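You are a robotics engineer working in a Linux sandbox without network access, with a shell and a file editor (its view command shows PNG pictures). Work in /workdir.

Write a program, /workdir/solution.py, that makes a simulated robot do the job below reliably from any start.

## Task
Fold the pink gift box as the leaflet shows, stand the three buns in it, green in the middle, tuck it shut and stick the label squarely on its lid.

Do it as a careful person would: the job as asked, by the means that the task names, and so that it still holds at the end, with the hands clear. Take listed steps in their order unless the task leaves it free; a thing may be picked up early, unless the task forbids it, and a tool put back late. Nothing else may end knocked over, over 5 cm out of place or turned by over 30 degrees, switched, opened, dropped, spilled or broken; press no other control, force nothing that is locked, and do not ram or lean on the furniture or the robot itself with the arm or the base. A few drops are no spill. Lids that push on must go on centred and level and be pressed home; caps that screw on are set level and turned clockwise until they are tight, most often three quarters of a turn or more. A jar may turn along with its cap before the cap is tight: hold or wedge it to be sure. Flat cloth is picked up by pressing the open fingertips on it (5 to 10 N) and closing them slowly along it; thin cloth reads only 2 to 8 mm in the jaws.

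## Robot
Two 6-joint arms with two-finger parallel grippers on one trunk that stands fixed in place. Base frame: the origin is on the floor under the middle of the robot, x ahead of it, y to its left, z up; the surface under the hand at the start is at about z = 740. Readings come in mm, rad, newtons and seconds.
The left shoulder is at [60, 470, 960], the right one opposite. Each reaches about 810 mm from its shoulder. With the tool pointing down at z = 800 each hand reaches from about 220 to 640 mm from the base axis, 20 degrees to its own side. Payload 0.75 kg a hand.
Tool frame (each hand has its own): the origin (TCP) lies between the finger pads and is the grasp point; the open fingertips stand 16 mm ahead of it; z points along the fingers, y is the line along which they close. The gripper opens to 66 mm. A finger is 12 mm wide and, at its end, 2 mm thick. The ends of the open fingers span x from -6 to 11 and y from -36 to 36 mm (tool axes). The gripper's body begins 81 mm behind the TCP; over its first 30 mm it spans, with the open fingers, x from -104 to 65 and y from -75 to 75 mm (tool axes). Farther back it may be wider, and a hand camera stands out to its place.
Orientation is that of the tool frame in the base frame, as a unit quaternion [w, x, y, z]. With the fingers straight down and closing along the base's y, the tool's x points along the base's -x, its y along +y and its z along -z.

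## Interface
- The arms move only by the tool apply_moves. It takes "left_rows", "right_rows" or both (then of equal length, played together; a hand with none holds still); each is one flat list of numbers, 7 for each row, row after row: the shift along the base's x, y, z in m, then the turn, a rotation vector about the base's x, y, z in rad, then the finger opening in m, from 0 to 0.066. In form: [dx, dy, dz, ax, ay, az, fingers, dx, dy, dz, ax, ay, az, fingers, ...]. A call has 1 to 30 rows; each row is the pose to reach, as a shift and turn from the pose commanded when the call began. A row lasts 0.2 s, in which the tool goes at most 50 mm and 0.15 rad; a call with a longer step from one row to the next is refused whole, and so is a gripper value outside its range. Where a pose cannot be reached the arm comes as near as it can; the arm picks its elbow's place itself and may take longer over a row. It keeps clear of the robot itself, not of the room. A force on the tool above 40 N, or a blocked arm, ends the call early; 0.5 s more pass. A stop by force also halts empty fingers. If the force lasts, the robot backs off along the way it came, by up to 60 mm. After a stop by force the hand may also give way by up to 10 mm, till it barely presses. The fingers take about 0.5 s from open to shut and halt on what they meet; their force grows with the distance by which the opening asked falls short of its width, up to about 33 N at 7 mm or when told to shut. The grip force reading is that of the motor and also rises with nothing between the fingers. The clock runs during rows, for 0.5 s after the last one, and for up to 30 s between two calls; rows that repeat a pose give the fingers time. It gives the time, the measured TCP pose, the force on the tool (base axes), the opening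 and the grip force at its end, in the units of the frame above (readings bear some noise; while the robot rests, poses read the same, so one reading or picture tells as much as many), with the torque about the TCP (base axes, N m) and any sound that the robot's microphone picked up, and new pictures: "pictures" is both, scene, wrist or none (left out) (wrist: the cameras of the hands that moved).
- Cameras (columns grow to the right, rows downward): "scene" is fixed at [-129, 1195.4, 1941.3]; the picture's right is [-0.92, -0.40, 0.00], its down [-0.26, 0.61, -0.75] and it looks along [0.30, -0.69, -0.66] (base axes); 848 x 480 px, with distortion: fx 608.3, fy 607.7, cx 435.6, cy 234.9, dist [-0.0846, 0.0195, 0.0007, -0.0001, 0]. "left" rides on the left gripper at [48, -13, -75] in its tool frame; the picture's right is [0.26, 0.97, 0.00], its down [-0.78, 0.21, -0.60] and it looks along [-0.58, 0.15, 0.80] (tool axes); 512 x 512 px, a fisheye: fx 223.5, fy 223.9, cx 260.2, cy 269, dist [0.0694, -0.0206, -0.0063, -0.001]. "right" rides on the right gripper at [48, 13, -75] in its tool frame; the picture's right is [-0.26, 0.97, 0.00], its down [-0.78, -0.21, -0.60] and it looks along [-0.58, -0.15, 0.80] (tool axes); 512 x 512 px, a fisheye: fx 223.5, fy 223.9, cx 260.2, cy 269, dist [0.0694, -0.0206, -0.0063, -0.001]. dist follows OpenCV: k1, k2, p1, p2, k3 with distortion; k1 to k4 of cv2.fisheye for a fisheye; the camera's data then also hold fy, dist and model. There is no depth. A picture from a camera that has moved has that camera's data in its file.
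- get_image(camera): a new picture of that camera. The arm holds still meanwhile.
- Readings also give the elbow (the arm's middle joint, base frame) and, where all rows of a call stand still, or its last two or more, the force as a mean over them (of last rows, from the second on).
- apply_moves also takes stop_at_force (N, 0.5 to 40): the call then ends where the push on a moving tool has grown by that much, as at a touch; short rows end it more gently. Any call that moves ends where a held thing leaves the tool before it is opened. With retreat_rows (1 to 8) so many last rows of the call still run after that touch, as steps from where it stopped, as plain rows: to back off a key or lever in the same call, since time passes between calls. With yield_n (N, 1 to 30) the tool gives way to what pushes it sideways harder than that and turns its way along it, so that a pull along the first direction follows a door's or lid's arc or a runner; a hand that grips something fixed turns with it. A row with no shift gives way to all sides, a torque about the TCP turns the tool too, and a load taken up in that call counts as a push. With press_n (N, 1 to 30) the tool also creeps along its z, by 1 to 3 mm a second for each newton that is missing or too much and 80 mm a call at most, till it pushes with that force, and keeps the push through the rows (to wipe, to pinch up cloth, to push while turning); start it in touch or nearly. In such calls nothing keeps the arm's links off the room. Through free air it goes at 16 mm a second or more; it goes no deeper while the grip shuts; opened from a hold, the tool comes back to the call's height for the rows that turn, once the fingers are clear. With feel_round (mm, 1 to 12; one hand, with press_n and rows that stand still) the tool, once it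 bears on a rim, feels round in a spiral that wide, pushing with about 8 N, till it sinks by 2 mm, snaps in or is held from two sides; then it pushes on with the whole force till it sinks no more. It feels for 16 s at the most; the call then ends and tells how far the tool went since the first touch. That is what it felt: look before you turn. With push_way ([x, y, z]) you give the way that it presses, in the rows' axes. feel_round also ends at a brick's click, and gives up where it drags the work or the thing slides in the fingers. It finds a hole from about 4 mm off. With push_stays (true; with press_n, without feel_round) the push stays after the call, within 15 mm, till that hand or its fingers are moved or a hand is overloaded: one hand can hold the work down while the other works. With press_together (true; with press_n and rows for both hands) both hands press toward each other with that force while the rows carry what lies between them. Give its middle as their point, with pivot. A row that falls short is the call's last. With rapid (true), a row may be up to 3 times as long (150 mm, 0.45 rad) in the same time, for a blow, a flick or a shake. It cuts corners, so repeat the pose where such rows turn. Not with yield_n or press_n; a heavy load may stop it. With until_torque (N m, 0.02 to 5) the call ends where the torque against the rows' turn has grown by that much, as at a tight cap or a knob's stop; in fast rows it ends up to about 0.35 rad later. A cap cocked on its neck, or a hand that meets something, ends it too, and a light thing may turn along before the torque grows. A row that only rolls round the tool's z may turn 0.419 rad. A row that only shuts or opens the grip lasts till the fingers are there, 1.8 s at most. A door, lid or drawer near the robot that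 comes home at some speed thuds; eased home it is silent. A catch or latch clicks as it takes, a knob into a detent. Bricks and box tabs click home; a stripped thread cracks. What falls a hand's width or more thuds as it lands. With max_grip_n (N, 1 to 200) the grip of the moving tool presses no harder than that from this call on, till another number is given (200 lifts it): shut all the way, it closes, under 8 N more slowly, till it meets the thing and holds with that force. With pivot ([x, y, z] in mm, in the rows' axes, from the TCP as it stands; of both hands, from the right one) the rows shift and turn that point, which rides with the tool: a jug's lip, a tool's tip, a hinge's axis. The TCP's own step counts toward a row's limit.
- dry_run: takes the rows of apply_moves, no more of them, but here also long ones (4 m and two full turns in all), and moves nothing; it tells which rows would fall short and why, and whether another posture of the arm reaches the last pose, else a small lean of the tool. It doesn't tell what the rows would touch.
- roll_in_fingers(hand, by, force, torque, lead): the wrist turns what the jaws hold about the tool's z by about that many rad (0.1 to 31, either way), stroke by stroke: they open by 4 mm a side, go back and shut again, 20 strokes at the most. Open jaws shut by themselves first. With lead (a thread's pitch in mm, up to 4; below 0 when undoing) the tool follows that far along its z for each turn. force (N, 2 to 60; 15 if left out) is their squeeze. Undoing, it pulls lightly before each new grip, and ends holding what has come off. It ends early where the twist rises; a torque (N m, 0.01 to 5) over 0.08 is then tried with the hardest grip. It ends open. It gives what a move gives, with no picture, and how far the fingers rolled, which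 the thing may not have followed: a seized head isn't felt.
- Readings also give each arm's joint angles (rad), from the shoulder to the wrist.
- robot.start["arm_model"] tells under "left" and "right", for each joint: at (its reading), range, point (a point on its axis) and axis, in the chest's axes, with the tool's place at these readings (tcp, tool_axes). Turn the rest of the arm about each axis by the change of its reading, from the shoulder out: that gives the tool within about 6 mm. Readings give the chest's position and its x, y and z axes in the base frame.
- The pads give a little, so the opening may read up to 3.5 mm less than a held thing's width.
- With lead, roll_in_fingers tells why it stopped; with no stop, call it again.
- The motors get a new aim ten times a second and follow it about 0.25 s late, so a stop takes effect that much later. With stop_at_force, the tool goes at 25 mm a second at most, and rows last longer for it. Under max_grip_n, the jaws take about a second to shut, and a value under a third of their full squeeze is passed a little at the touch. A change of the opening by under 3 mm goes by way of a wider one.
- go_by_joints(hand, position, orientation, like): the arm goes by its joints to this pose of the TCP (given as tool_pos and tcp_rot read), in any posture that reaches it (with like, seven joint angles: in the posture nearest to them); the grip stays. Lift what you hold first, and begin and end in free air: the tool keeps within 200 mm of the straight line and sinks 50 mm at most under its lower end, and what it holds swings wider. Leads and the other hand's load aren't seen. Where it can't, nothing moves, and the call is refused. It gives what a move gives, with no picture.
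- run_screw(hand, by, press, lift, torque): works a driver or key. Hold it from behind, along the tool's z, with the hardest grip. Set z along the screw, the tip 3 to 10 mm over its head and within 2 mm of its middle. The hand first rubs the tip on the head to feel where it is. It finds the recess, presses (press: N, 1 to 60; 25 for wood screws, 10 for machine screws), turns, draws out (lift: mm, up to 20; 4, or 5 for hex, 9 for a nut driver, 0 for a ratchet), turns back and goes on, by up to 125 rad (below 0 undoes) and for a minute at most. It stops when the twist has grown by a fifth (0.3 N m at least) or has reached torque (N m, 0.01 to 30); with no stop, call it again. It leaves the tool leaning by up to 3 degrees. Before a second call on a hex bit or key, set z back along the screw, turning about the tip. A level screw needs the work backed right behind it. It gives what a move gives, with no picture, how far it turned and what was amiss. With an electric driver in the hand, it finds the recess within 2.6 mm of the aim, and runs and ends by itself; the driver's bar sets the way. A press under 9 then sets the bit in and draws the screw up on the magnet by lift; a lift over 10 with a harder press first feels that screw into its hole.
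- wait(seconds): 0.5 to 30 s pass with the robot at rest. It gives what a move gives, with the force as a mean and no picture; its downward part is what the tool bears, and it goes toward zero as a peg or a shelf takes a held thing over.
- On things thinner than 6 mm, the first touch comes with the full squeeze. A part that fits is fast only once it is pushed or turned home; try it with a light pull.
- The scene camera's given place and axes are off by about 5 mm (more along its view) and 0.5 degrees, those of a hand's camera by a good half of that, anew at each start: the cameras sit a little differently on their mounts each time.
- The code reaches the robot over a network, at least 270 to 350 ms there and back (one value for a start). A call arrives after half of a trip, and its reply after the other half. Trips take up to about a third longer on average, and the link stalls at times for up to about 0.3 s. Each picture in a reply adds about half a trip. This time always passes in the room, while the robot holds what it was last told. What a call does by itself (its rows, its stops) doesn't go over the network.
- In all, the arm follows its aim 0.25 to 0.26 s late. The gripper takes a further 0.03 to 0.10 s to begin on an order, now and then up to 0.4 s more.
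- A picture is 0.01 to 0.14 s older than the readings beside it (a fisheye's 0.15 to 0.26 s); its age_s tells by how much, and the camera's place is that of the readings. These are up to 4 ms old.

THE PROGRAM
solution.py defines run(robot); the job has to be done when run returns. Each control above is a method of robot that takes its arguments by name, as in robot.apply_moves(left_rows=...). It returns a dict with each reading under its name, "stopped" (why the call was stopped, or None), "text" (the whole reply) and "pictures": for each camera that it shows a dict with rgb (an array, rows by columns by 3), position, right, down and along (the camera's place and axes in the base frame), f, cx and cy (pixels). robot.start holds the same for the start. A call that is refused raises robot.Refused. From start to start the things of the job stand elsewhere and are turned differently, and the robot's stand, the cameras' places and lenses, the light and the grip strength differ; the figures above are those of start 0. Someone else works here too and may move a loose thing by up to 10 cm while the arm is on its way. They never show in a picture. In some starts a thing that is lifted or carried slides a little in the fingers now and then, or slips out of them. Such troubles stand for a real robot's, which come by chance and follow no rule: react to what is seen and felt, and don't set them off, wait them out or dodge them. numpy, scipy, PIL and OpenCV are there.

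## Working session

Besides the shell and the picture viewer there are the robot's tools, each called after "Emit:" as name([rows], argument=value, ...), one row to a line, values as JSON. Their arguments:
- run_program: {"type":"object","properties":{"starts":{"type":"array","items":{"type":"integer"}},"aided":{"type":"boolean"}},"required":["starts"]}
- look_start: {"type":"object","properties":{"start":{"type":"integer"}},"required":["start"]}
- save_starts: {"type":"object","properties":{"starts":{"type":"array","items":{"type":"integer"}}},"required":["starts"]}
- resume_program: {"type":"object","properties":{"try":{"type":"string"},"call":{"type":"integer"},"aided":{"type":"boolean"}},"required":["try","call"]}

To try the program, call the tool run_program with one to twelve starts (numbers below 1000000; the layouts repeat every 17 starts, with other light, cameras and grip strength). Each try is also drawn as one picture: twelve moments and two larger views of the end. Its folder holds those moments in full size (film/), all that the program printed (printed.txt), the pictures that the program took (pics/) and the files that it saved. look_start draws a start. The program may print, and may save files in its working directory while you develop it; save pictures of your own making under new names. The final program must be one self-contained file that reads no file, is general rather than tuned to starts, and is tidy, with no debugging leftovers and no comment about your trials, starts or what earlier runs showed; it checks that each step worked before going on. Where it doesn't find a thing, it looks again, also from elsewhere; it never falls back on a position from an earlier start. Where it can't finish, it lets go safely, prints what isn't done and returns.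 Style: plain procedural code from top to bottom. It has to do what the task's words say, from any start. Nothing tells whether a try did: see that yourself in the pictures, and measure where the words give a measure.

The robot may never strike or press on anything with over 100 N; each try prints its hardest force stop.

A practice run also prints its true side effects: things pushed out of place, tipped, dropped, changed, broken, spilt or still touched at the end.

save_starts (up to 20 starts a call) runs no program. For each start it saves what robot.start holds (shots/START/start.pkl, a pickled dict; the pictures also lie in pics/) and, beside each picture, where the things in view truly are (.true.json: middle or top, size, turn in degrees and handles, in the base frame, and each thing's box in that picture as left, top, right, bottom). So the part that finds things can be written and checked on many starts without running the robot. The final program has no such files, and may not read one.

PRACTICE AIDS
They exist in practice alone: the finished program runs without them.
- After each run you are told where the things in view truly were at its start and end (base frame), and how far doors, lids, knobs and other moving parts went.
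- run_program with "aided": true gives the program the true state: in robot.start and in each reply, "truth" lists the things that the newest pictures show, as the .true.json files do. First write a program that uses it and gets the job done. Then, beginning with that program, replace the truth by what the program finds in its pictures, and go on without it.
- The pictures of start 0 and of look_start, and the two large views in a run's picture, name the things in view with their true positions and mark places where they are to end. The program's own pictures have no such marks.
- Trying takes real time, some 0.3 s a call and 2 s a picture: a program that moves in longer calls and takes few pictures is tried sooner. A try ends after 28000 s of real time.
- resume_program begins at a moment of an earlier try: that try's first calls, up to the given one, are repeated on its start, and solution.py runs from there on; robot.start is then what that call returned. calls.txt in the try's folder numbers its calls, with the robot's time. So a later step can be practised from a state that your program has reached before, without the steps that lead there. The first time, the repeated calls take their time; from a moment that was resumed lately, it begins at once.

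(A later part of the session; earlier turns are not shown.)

```bash
cd /workdir && ls src dev && cat src/10_arm.py
```

```text
dev:
a1.py
a2.py
a3.py
a4.py
a5.py
a6.py
a7.py
cal.pkl
cam.py
e1.py
e10.py
e11.py
e12.py
e13.py
e14.py
e15.py
e16.py
e17.py
e18.py
e19.py
e2.py
e3.py
e4.py
e5.py
e6.py
e7.py
e8.py
e9.py
f.py
fake.py
geom.py
kin.py
lib0.py
lib1.py
pnp0.py
q.py
search.py
sol.py
u.py
v2.py
v3.py
v4.py
v_leaf.py

src:
10_arm.py
20_see.py
30_box.py
40_fold.py
80_dev.py
import re

import cv2
import numpy as np
from scipy.ndimage import map_coordinates
from scipy.spatial.transform import Rotation

HANDS = ("left", "right")
SIDE = {"left": 1, "right": -1}
OTHER = {"left": "right", "right": "left"}
TABLE = 740.0
UP = np.array([0.0, 0.0, 1.0])
DOWN = np.diag([-1.0, 1.0, -1.0])

# The arm: link lengths (mm), joint limits (rad), friction dead bands (rad), give (rad per N mm).
UPPER, KNEE = np.hypot(300, 59.55), np.arctan2(59.55, 300)
FORE, HAND = 300.0, 199.7
TIP = np.array([3.0, 0.0, 16.0])
Q_LOW = np.array([-3.0, -1.78, 0.32, -3.0, -1.8, -3.0])
Q_HIGH = np.array([3.0, 1.2, 3.05, 3.0, 2.16, 3.0])
DEAD_BAND = np.array([4.6, 11.7, 7.1, 1.5, 1.1, 4.5]) / 1000
GIVE = 1 / np.array([43e3, 200e3, 170e3, 78e3, 37e3, 10.4e3])

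# What the program knows: the robot, its last reply, both arms, the box.
W = {}


class Trouble(Exception):
    """A step did not work out."""


# ---------------------------------------------------------------- geometry

def rot_x(a):
    c, s = np.cos(a), np.sin(a)
    return np.array([[1, 0, 0], [0, c, -s], [0, s, c]])


def rot_y(a):
    c, s = np.cos(a), np.sin(a)
    return np.array([[c, 0, s], [0, 1, 0], [-s, 0, c]])


def rot_z(a):
    c, s = np.cos(a), np.sin(a)
    return np.array([[c, -s, 0], [s, c, 0], [0, 0, 1]])


def rx(deg):
    return rot_x(np.radians(deg))


def ry(deg):
    return rot_y(np.radians(deg))


def rz(deg):
    return rot_z(np.radians(deg))


def turn(vector):
    return cv2.Rodrigues(np.asarray(vector, float))[0]


def turn_of(R):
    return Rotation.from_matrix(R).as_rotvec()


def vec(*values):
    return np.array(values, float)


def norm(v):
    return np.linalg.norm(v, axis=-1)


def unit(v):
    return v / (norm(v)[..., None] + 1e-12)


def aim(heading, lean, roll=0):
    """Fingers leaning from straight down toward a heading; at roll 0 the camera trails them."""
    return rz(heading) @ ry(-lean) @ DOWN @ rz(roll)


# ---------------------------------------------------------------- kinematics

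def chain(hand, q):
    """TCP, tool axes, joint points and joint axes of the nominal arm."""
    s = -SIDE[hand]
    shoulder = vec(60, -470 * s, 960)
    A = rot_z(s * q[0])
    B = A @ rot_y(q[1])
    C = B @ rot_y(q[2])
    D = C @ rot_z(s * q[3])
    E = D @ rot_y(q[4])
    R = E @ rot_z(s * q[5])
    elbow = shoulder + B @ vec(59.55, 0, 300)
    wrist = elbow + C[:, 2] * FORE
    points = np.array([shoulder, shoulder, elbow, wrist, wrist, wrist])
    axes = np.array([s * A[:, 2], B[:, 1], C[:, 1], s * C[:, 2], D[:, 1], s * E[:, 2]])
    return wrist + R[:, 2] * HAND, R, points, axes


def jacobian(hand, q, ahead=(0, 0, 0)):
    p, R, points, axes = chain(hand, q)
    return np.vstack([np.cross(axes, p + R @ ahead - points).T, axes.T])


def nominal_joints(hand, p, R):
    """Joints of the nominal arm for a TCP pose, in both postures of the wrist."""
    s = -SIDE[hand]
    w = p - R[:, 2] * HAND - vec(60, -470 * s, 960)
    c = (w @ w - UPPER ** 2 - FORE ** 2) / (2 * UPPER * FORE)
    if abs(c) > 1:
        return []
    bend = np.arccos(c)
    pitch = np.arctan2(np.hypot(w[0], w[1]), w[2]) - np.arctan2(FORE * np.sin(bend), UPPER + FORE * c)
    yaw = np.arctan2(w[1], w[0])
    M = (rot_z(yaw) @ rot_y(pitch + bend)).T @ R
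    return [vec(s * yaw, pitch - KNEE, bend + KNEE, s * np.arctan2(f * M[1, 2], f * M[0, 2]),
                f * np.arccos(np.clip(M[2, 2], -1, 1)), s * np.arctan2(f * M[2, 1], -f * M[2, 0]))
            for f in (1, -1)]


def sag(hand, q):
    """How far each joint rests beyond its command under the arm's weight."""
    _, R, points, axes = chain(hand, q)
    lever = np.cross(-UP, axes)
    return (lever @ R[:, 0] * vec(0, -0.6, 1.2, -1.4, -1.0, -4.2)
            + lever @ R[:, 2] * vec(0, 2.2, 3.1, 10.3, 5.9, 0)
            + lever @ (points[3] - points[2]) * vec(0, 12.7, 7.4, 0, 0, 0) / 300
            + lever @ (points[2] - points[0]) * vec(0, 14.6, 0, 0, 0, 0) / 300) / 1000


def tip_pose(hand, q, cal=None):
    """True fingertip pose at joint readings q.

    cal: joint offsets (0:6, mrad), shift and turn of the arm's foot (6:12), of its camera (12:18).
    """
    cal = W[hand]["cal"] if cal is None else cal
    p, R = chain(hand, q + cal[:6] / 1000)[:2]
    B, foot = turn(cal[9:12] / 1000), vec(60, 470 * SIDE[hand], 830)
    return foot + cal[6:9] + B @ (p + R @ TIP - foot), B @ R


def postures(hand, p, R):
    """All joint readings that put the true fingertips at a pose."""
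    cal = W[hand]["cal"]
    B, foot = turn(cal[9:12] / 1000), vec(60, 470 * SIDE[hand], 830)
    both = nominal_joints(hand, foot + B.T @ (p - R @ TIP - foot - cal[6:9]), B.T @ R)
    return [q for q in (q - cal[:6] / 1000 for q in both) if (q > Q_LOW).all() and (q < Q_HIGH).all()]


def joints_for(hand, p, R, near):
    """The posture for a pose that is nearest to `near`, or None if the pose is out of reach."""
    return min(postures(hand, p, R), key=lambda q: np.abs(q - near).sum(), default=None)


def read_tcp(reply, hand):
    w, x, y, z = reply[hand + "_tcp_rot"]
    return vec(*reply[hand + "_tool_pos"]), Rotation.from_quat([x, y, z, w]).as_matrix()


def read_joints(reply, hand):
    """The joint readings, sharpened by the finer reading of the tool's pose."""
    q = np.delete(vec(*reply[hand + "_joint angles"]), 2)
    p, R = chain(hand, q)[:2]
    p_read, R_read = read_tcp(reply, hand)
    weight = vec(6, 6, 6, 800, 800, 800)
    J = jacobian(hand, q) * weight[:, None]
    miss = np.r_[p_read - p, turn_of(R_read @ R.T)] * weight
    return q + np.linalg.solve(J.T @ J + np.eye(6) * 1400 ** 2, J.T @ miss)


# ---------------------------------------------------------------- motion

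def begin(robot):
    W.clear()
    W.update(robot=robot, heard=[])
    for hand in HANDS:
        q = read_joints(robot.start, hand)
        W[hand] = dict(cal=np.zeros(18), goal=q, gap=66.0, push=np.zeros(3), trim=np.zeros(6),
                       way=np.zeros(6), command=(chain(hand, q - sag(hand, q))[0], DOWN), drift=0)
    take_reply(robot.start)


def take_reply(reply):
    W["reply"] = reply
    for hand in HANDS:
        W[hand]["q"] = read_joints(reply, hand)


def tip(hand):
    """Where the fingertips are."""
    return tip_pose(hand, W[hand]["q"])


def goal(hand):
    """Where the fingertips were last sent."""
    return tip_pose(hand, W[hand]["goal"])


def command_for(hand, q, way, push):
    """The TCP command under which the joints come to q and the fingertips push as told."""
    load = GIVE * (jacobian(hand, q, TIP)[:3].T @ push)
    ordered = q + DEAD_BAND * way - sag(hand, q) + load + W[hand]["trim"]
    return chain(hand, np.clip(ordered, Q_LOW - 0.03, Q_HIGH + 0.015))[:2]


def play(tracks, hold=0, **options):
    """Send rows of (joints, gap, push) per hand. A hand without a track rests in its dead band."""
    count, first = max(len(track) for track in tracks.values()) + hold, 0
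    while first < count:
        rows, end = {}, min(first + 30, count)
        for hand in HANDS:
            arm = W[hand]
            if hand not in tracks:
                if not arm["way"].any() or options.get("pictures") == "wrist":
                    continue
                arm["way"] = np.zeros(6)
            track = tracks.get(hand) or [(arm["goal"], arm["gap"], arm["push"])]
            p0, R0 = arm["command"]
            rows[hand + "_rows"] = []
            for k in range(first, end):
                q, arm["gap"], arm["push"] = track[min(k, len(track) - 1)]
                arm["way"] = np.clip(arm["way"] + (q - arm["goal"]) / 0.0006, -1, 1)
                arm["goal"] = q
                p, R = arm["command"] = command_for(hand, q, arm["way"], arm["push"])
                row = np.r_[(p - p0) / 1000, turn_of(R @ R0.T), np.clip(arm["gap"], 0, 66) / 1000]
                rows[hand + "_rows"] += row.tolist()
        reply = W["robot"].apply_moves(**rows, **{k: v for k, v in options.items() if end == count or k != "pictures"})
        take_reply(reply)
        why = reply["stopped"] or " ".join(reply[key] for key in reply if "out of reach" in key)
        for hand in HANDS:
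            if why and hand + "_rows" in rows:
                W[hand].update(command=read_tcp(reply, hand), drift=0, trim=np.zeros(6))
        # Card that springs off a finger also ends a call; the rest of the rows is then sent again.
        loose = re.search(r"row (\d+).*held thing left", why)
        if why and not loose:
            for hand in HANDS:
                if hand + "_rows" in rows:
                    W[hand].update(goal=W[hand]["q"], way=np.zeros(6), push=np.zeros(3))
            raise Trouble("the arm stopped: " + why)
        first = first + int(loose.group(1)) if loose else end
        count += bool(loose) and first >= count
    return reply


def pose(p=None, R=None, gap=None, push=(0, 0, 0)):
    """A waypoint for the fingertips; what is left out stays as it is."""
    return dict(p=p, R=R, gap=gap, push=vec(*push))


def plan(paths, speed, begins=None):
    """Rows along straight lines through each hand's waypoints; hands reach their n-th together."""
    tracks = {hand: [] for hand in paths}
    begins = begins or {hand: W[hand]["goal"] for hand in paths}
    state = {hand: (*tip_pose(hand, q), W[hand]["gap"], W[hand]["push"], q) for hand, q in begins.items()}
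    for k in range(max(len(path) for path in paths.values())):
        ends, steps = {}, 1
        for hand, path in paths.items():
            point, (p0, R0, gap0, push0, _) = path[min(k, len(path) - 1)], state[hand]
            p, R, gap = (old if point[key] is None else point[key]
                         for key, old in (("p", p0), ("R", R0), ("gap", gap0)))
            ends[hand] = (p, R, gap, point["push"])
            steps = max(steps, norm(p - p0) / (0.2 * speed), norm(turn_of(R @ R0.T)) / 0.1,
                        abs(gap - gap0) / (0.4 * speed), norm(point["push"] - push0) / 4)
        steps = int(np.ceil(steps - 1e-6))
        for hand, (p, R, gap, push) in ends.items():
            p0, R0, gap0, push0, q = state[hand]
            swing = turn_of(R @ R0.T)
            for t in np.arange(1, steps + 1) / steps:
                after = joints_for(hand, p0 + (p - p0) * t, turn(swing * t) @ R0, q)
                if after is None or np.abs(after - q).max() > 0.7:
                    raise Trouble("the %s hand cannot reach %s" % (hand, np.round(p0 + (p - p0) * t)))
                q = after
                tracks[hand].append((q, gap0 + (gap - gap0) * t, push0 + (push - push0) * t))
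            state[hand] = (p, R, gap, push, q)
    return tracks


def move(hand, *path, speed=100, **options):
    return play(plan({hand: path}, speed), **options)


def move_both(paths, speed=100, **options):
    return play(plan(paths, speed), **options)


def posture_for(hand, path):
    """The posture at a path's first waypoint from which the hand best follows the rest."""
    best, lowest = None, np.inf
    for q in postures(hand, path[0]["p"], path[0]["R"]):
        try:
            rows = np.array([row[0] for row in plan({hand: path}, 200, {hand: q})[hand]])
        except Trouble:
            continue
        room = np.minimum(rows - Q_LOW, Q_HIGH - rows)[:, 3:].min()
        cost = np.abs(q - W[hand]["goal"]).sum() + 2 * abs(q[3]) + 30 * max(0.3 - room, 0)
        if cost < lowest:
            best, lowest = q, cost
    if best is None:
        raise Trouble("the %s hand cannot work at %s" % (hand, np.round(path[0]["p"])))
    return best


def travel(paths, **options):
    """Go through free air by the joints to each path's first waypoint, the fingertips in a straight line."""
    targets = {hand: path[0] for hand, path in paths.items()}
    ends = {hand: posture_for(hand, path) for hand, path in paths.items()}
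    steps = 2
    while True:
        tracks, worst = {}, 0
        for hand, end in ends.items():
            arm, point = W[hand], targets[hand]
            p0, R0 = start = goal(hand)
            gap = arm["gap"] if point["gap"] is None else point["gap"]
            tracks[hand], q0 = [], arm["goal"]
            for t in np.arange(1, steps + 1) / steps:
                q = arm["goal"] + (end - arm["goal"]) * t
                p, R = tip_pose(hand, q)
                line = start[0] + (point["p"] - start[0]) * t
                for _ in range(3):
                    J = jacobian(hand, q, TIP)[:3, :3]
                    q[:3] += np.linalg.solve(J.T @ J + np.eye(3) * 30 ** 2, J.T @ (line - p))
                    q = np.clip(q, Q_LOW, Q_HIGH)
                    p, R = tip_pose(hand, q)
                worst = max(worst, norm(p - p0) / 32, norm(turn_of(R @ R0.T)) / 0.115, np.abs(q - q0).max() / 0.2)
                p0, R0, q0 = p, R, q
                tracks[hand].append((q, gap, np.zeros(3)))
        if worst <= 1 or steps > 150:
            break
        steps = int(steps * min(worst, 4)) + 1
    for hand in ends:
        W[hand]["trim"] = np.zeros(6)
    reply = play(tracks, **options)
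    for hand in ends:
        learn_command(hand)
    return reply


def learn_command(hand):
    """In free air, what the hand misses its goal by tells where the robot's own command stands."""
    arm = W[hand]
    arm["drift"] += 1
    gain = max(1 / arm["drift"], 0.15)
    (p, R), (p_goal, R_goal) = chain(hand, arm["q"])[:2], chain(hand, arm["goal"])[:2]
    arm["command"] = (arm["command"][0] + gain * (p - p_goal),
                      turn(gain * turn_of(R @ R_goal.T)) @ arm["command"][1])


def settle(*hands, within=0.7, tries=3):
    """Trim the command until the hands, which must be free to move, stand at their goals."""
    for _ in range(tries):
        off = [hand for hand in hands if norm(tip(hand)[0] - goal(hand)[0]) > within]
        if not off:
            return
        for hand in off:
            arm = W[hand]
            miss = arm["goal"] - arm["q"]
            back = miss * arm["way"] <= 0
            arm["trim"] = arm["trim"] + miss * (np.abs(arm["way"]) > 0.5)
            arm["way"] = np.where(back, np.clip(miss / 0.001, -1, 1), arm["way"])
        play({hand: [] for hand in off}, hold=1)
```

```bash
cd /workdir && cat src/20_see.py src/30_box.py
```

```text
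# ---------------------------------------------------------------- cameras

def hand_camera(hand, q, cal=None):
    """True place and axes (right, down, along) of a hand's camera."""
    cal = W[hand]["cal"] if cal is None else cal
    p, R = tip_pose(hand, q, cal)
    place, axes = W[hand]["mount"]
    return p + R @ (place + cal[12:15]), R @ turn(cal[15:18] / 1000) @ axes


def given_camera(picture):
    axes = np.array([picture["right"], picture["down"], picture["along"]], float).T
    return vec(*picture["position"]), turn(turn_of(axes))


def note_cameras():
    start = W["robot"].start
    for hand in HANDS:
        p, R = tip(hand)
        place, axes = given_camera(start["pictures"][hand])
        W[hand]["mount"] = R.T @ (place - p), R.T @ axes
    W["scene"] = given_camera(start["pictures"]["scene"])


def view_of(camera, reply):
    """A picture with its camera's pose and the channels that the searches use."""
    view = dict(reply["pictures"][camera], camera=camera)
    view["joints"] = {hand: read_joints(reply, hand) for hand in HANDS}
    view["gaps"] = {hand: reply[hand + "_finger_gap"] for hand in HANDS}
    view["at"], view["axes"] = W["scene"] if camera == "scene" else hand_camera(camera, view["joints"][camera])
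    rgb = view["smooth"] = cv2.GaussianBlur(np.asarray(view["rgb"], np.float32), (0, 0), 0.6)
    view["pink"] = (rgb[..., 0] - rgb[..., 1]) / (rgb[..., 0] + rgb[..., 1] + 20)
    return view


def look(camera):
    reply = W["robot"].get_image(camera=camera)
    if "left_tool_pos" in reply:
        take_reply(reply)
    return view_of(camera, dict(W["reply"], pictures=reply["pictures"]))


def to_pixels(view, c):
    """Pixels of points given in the camera's axes."""
    d = view["dist"]
    if view["model"] == "fisheye":
        r = np.hypot(c[..., 0], c[..., 1]) + 1e-9
        t = np.arctan2(r, c[..., 2])
        t2 = np.minimum(t * t, 2.0)
        k = t * (1 + t2 * (d[0] + t2 * (d[1] + t2 * (d[2] + t2 * d[3])))) / r
        x, y = k * c[..., 0], k * c[..., 1]
    else:
        depth = np.maximum(c[..., 2], 1)
        a, b = c[..., 0] / depth, c[..., 1] / depth
        r2 = np.minimum(a * a + b * b, 1.5)
        k = 1 + r2 * (d[0] + r2 * (d[1] + r2 * d[4]))
        x = a * k + 2 * d[2] * a * b + d[3] * (r2 + 2 * a * a)
        y = b * k + d[2] * (r2 + 2 * b * b) + 2 * d[3] * a * b
    return np.stack([view["f"] * x + view["cx"], view["fy"] * y + view["cy"]], -1)


def project(view, points):
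    return to_pixels(view, (points - view["at"]) @ view["axes"])


def rays(view, pixels):
    """Directions in the base frame of the rays through pixels."""
    pixels = np.asarray(pixels, float).reshape(-1, 2)
    x, y = (pixels[:, 0] - view["cx"]) / view["f"], (pixels[:, 1] - view["cy"]) / view["fy"]
    d = vec(*view["dist"])
    if view["model"] == "fisheye":
        r, t = np.hypot(x, y) + 1e-9, np.linspace(0, 1.4, 500)
        t = np.interp(r, t * np.polyval(np.r_[d[::-1], 1], t * t), t)
        c = np.c_[np.sin(t) * x / r, np.sin(t) * y / r, np.cos(t)]
    else:
        c = unit(np.c_[cv2.undistortPoints(np.c_[x, y][:, None], np.eye(3), d)[:, 0], np.ones(len(x))])
    return c @ view["axes"].T


def on_level(view, pixels, z):
    way = rays(view, pixels)
    return view["at"] + way * ((z - view["at"][2]) / np.minimum(way[:, 2], -1e-3))[:, None]


def sample(image, pixels):
    """Values of an image at a two-dimensional array of pixels; zero outside it."""
    pixels = pixels.astype(np.float32)
    return cv2.remap(image, pixels[..., 0], pixels[..., 1], cv2.INTER_LINEAR)


def level_grid(x0, x1, y0, y1, z, step):
    x, y = np.meshgrid(np.arange(x0, x1, step), np.arange(y0, y1, step), indexing="ij")
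    return np.stack([x, y, np.full(x.shape, float(z))], -1)


def solve(residuals, x, scale=None, rounds=3, plain=0):
    """Gauss-Newton steps; all but the last `plain` residuals count less beyond `scale`."""
    for _ in range(rounds):
        r = residuals(x)
        J = np.array([(residuals(x + d) - r) / 0.01 for d in np.eye(len(x)) * 0.01]).T
        weight = np.ones(len(r)) if scale is None else 1 / (1 + (r / scale) ** 2)
        weight[len(r) - plain:] = 1
        information = J.T @ (J * weight[:, None]) + np.eye(len(x)) * 1e-9
        x = x - np.linalg.solve(information, J.T @ (r * weight))
    return x, residuals(x), information


# ---------------------------------------------------------------- the flat blank as a calibration target

# Box axes: x toward the lid, y to the left, origin on the table under the middle of the floor.
CARD = 2.9
HALF_OUTLINE = np.array([
    (-110, 10.5), (-110, 101), (-108, 101), (-106, 123), (-92, 147.7), (-58.5, 147.7), (-55, 144),
    (-53.3, 147), (-53.3, 162.2), (-49, 162.2), (-49, 168.5), (-46, 224.2), (-10, 224.2), (-9, 227), (0, 227),
    (9, 227), (10, 224.2), (46, 224.2), (49, 168.5), (49, 162.2), (53.3, 162.2), (53.3, 147), (55, 144),
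    (58.5, 147.7), (92, 147.7), (106, 123), (107, 111), (114, 104), (119.5, 112), (131, 125.5),
    (154.5, 141.3), (185, 141.3), (202.3, 93.2), (209, 93.2), (209, 87.8), (239, 87.8), (246, 86.5),
    (253, 82), (258, 75), (260, 66), (260, 0)], float)


def outline_samples():
    points, normals = [], []
    for a, b in zip(HALF_OUTLINE[:-1], HALF_OUTLINE[1:]):
        length, way = norm(b - a), unit(b - a)
        for t in np.arange(3, length - 2.9, 4) if length >= 10 else ():
            for s in (1, -1):
                points.append((a[0] + way[0] * t, s * (a[1] + way[1] * t), CARD))
                normals.append((-way[1], s * way[0], 0))
    return np.array(points), np.array(normals)


def box_frame(place):
    """Origin and axes for a place (x, y, heading in degrees)."""
    return vec(place[0], place[1], TABLE), rz(place[2])


def search_blank(view):
    """The place at which the blank's shape best covers the pink in a view."""
    step = 5
    pink = sample(view["pink"], project(view, level_grid(-100, 850, -550, 550, TABLE, step)))
    evidence = ((pink > 0.09).astype(np.float32) - (pink < -0.05))
    outline = np.r_[HALF_OUTLINE, HALF_OUTLINE[::-1] * (1, -1)]
    best = (-np.inf, None)
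    for heading in range(-72, 73, 3):
        shape = np.zeros((121, 121), np.float32)
        corners = (outline @ rz(heading)[:2, :2].T)[:, ::-1] / step + 60
        cv2.fillPoly(shape, [np.round(corners * 16).astype(np.int32)], 1.0, shift=4)
        shape = 2 * shape - cv2.dilate(shape, np.ones((9, 9)))
        _, score, _, (column, row) = cv2.minMaxLoc(cv2.matchTemplate(evidence, shape, cv2.TM_CCORR))
        if score > best[0]:
            best = (score, vec(-100 + (row + 60) * step, -550 + (column + 60) * step, heading))
    return best[1]


def peak(profiles, allowed):
    """Per row: the place (in samples, refined) and the height of the highest allowed value."""
    rows = np.arange(len(profiles))
    k = np.clip((profiles * allowed).argmax(1), 1, profiles.shape[1] - 2)
    before, top, after = profiles[rows, k - 1], profiles[rows, k], profiles[rows, k + 1]
    fine = np.clip(0.5 * (before - after) / np.minimum(before - 2 * top + after, -1e-6), -1, 1)
    return k + fine, top * allowed[rows, k]


def camera_over_blank(view, place):
    """The camera's pose in the blank's axes, from the blank's outline; None if that does not fit."""
    points, normals = outline_samples()
    origin, B = box_frame(place)
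    at, axes = B.T @ (view["at"] - origin), B.T @ view["axes"]
    red = view["smooth"][..., 0] - 0.5 * view["smooth"][..., 1]
    for reach in (24, 16, 10, 6, 4, 3):
        pixels = to_pixels(view, (points - at) @ axes)
        along = to_pixels(view, (points + np.cross(normals, UP) - at) @ axes) - pixels
        across = unit(np.c_[along[:, 1], -along[:, 0]])
        across *= np.sign(((to_pixels(view, (points + normals - at) @ axes) - pixels) * across).sum(1))[:, None]
        lines = pixels[:, None] + across[:, None] * np.arange(-reach - 3, reach + 3.1, 0.5)[:, None]
        pink, level = sample(view["pink"], lines), sample(red, lines)
        k, height = peak(level[:, 4:-8] - level[:, 8:-4], (pink[:, :-12] > 0.06) & (pink[:, 12:] < -0.04))
        good = height > 8
        if good.sum() < 90:
            return None
        found = (pixels + across * (k / 2 - reach)[:, None])[good]
        x, misses, information = solve(
            lambda x: ((to_pixels(view, (points[good] - at - x[:3]) @ (turn(x[3:] / 200) @ axes)) - found)
                       * across[good]).sum(1), np.zeros(6), max(0.5, reach / 6))
        at, axes = at + x[:3], turn(x[3:] / 200) @ axes
    if np.median(np.abs(misses)) > 0.45:
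        return None
    return at, axes, np.linalg.inv(information)


def fit_arms(sights, place):
    """Find both arms' errors and the blank's place from the cameras' poses over the blank."""
    spread = vec(20, 15, 15, 60, 40, 40, 5, 5, 5, 10, 10, 10, 3, 3, 3, 5, 5, 5)
    weights = [np.linalg.inv(np.linalg.cholesky(fit[2] + np.eye(6) * 0.3 ** 2)) for _, fit in sights]

    def residuals(x):
        origin, B = box_frame(x[36:])
        out = []
        for (view, (at, axes, _)), weight in zip(sights, weights):
            hand = view["camera"]
            p, R = hand_camera(hand, view["joints"][hand], x[:18] if hand == "left" else x[18:36])
            M = B.T @ R @ axes.T
            out.append(weight @ np.r_[B.T @ (p - origin) - at, 100 * (M - M.T)[[2, 0, 1], [1, 2, 0]]])
        return np.concatenate(out + [x[:36] / np.tile(spread, 2)])

    x, misses, _ = solve(residuals, np.r_[W["left"]["cal"], W["right"]["cal"], place], rounds=2)
    x, misses, _ = solve(residuals, x, scale=3, rounds=2, plain=36)
    W["left"]["cal"], W["right"]["cal"] = x[:18], x[18:36]
    return x[36:], norm(misses[:-36].reshape(-1, 6))


def park(*hands, gap=66):
    travel({hand: [pose(vec(300, 370 * SIDE[hand], 960), DOWN, gap)] for hand in hands})


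def calibrate():
    """Look at the blank from several postures; this tells the arms' errors and the blank's place."""
    place = search_blank(view_of("scene", W["robot"].start))
    postures = [((370, 170, 950), 70, 10, 0), ((430, 170, 900), 130, 30, -20), ((270, 160, 900), 20, 35, 10),
                ((330, 130, 860), 60, 35, 80), ((420, 150, 880), 95, 25, 160), ((330, 150, 870), 60, 20, -90),
                ((400, 130, 860), 60, 0, -20)]
    sights = []
    for (x, y, z), heading, lean, roll in postures:
        reply = travel({hand: [pose(vec(x, SIDE[hand] * y, z), aim(-SIDE[hand] * heading, lean, SIDE[hand] * roll), 66)]
                        for hand in HANDS}, hold=2, pictures="wrist")
        for hand in HANDS:
            view = view_of(hand, reply)
            fit = camera_over_blank(view, place) or camera_over_blank(view, search_blank(view))
            if fit:
                sights.append((view, fit))
        place, misses = fit_arms(sights, place)
    print("calibration", len(sights), place, np.round(misses, 1), W["left"]["cal"].round(1), W["right"]["cal"].round(1))  # DEV
    W["place"] = place


# ---------------------------------------------------------------- the box as hinged panels

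def cos(deg):
    return np.cos(np.radians(deg))


def sin(deg):
    return np.sin(np.radians(deg))


def oblong(x0, x1, y0, y1):
    return [(x0, y0), (x1, y0), (x1, y1), (x0, y1)]


def list_panels():
    """Name: parent, a point of the hinge, the way out from it and the outline, all in the flat blank."""
    flap = [(208.5, 87.8), (239, 87.8), (246, 86.5), (253, 82), (258, 75), (260, 66)]
    panels = {
        "floor": (None, (0, 0), (1, 0), oblong(-51.5, 51.5, -103.5, 103.5)),
        "front wall": ("floor", (-51.5, 0), (-1, 0), oblong(-110, -51.5, -101, 101)),
        "back wall": ("floor", (51.5, 0), (1, 0), oblong(51.5, 110, -101, 101)),
        "lid": ("back wall", (110, 0), (1, 0), oblong(110, 208.5, -93.2, 93.2)),
        "tuck flap": ("lid", (208.5, 0), (1, 0), [(x, -y) for x, y in flap] + flap[::-1])}
    ear = [(55, 100), (107.5, 100), (106, 123), (92, 147.7), (58.5, 147.7), (55, 144)]
    wing = [(112, 92), (202.5, 92), (185, 141.3), (154.5, 141.3), (131, 125.5), (119.5, 112), (114, 104)]
    for side, s in SIDE.items():
        for name, parent, hinge, outline in (
                ("front ear", "front wall", 100, [(-x, y) for x, y in ear[::-1]]),
                ("back ear", "back wall", 100, ear),
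                ("lid wing", "lid", 92, wing),
                ("outer wall", "floor", 103.5, oblong(-53.3, 53.3, 103.5, 161.5)),
                ("wall top", side + " outer wall", 161.5, oblong(-49, 49, 161.5, 168)),
                ("inner wall", side + " wall top", 168, [(-49, 168), (49, 168), (46, 224.2), (-46, 224.2)])):
            panels[side + " " + name] = (parent, (0, s * hinge), (0, s), [(x, s * y) for x, y in outline[::s]])
    return {name: (parent, vec(*hinge, CARD / 2), vec(*out, 0), np.array(outline, float))
            for name, (parent, hinge, out, outline) in panels.items()}


PANELS = list_panels()


def panel_frame(name, folds):
    """Shift and turn that take a panel's points from the flat blank into the box's axes."""
    parent, hinge, out, _ = PANELS[name]
    if parent is None:
        return np.zeros(3), np.eye(3)
    shift, R = panel_frame(parent, folds)
    fold = turn(np.cross(out, UP) * np.radians(folds.get(name, 0)))
    return shift + R @ (hinge - fold @ hinge), R @ fold


# ---------------------------------------------------------------- poses in the box's axes
# Both hands use the same figures: y and all azimuths count toward the hand's own side.

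def grip_axes(wrist, lean, camera):
    """Tool axes with the wrist leaning toward one azimuth and the camera facing out at another."""
    return rz(wrist) @ ry(lean) @ rz(camera - 180 - wrist) @ DOWN


def at(hand, point, R=None, gap=None, push=(0, 0, 0), finger=0):
    """A waypoint in the box's axes. With finger = +1 or -1 the point is that fingertip's inner edge."""
    origin, B = box_frame(W["place"])
    mirror = np.diag([1.0, SIDE[hand], 1.0])
    B = B @ mirror
    point = vec(*point) - (finger * gap / 2 * R[:, 1] if finger else 0)
    return pose(origin + B @ point, None if R is None else B @ R @ mirror, gap, B @ vec(*push))


def in_box(hand, p):
    origin, B = box_frame(W["place"])
    return (p - origin) @ B * vec(1, SIDE[hand], 1)
```

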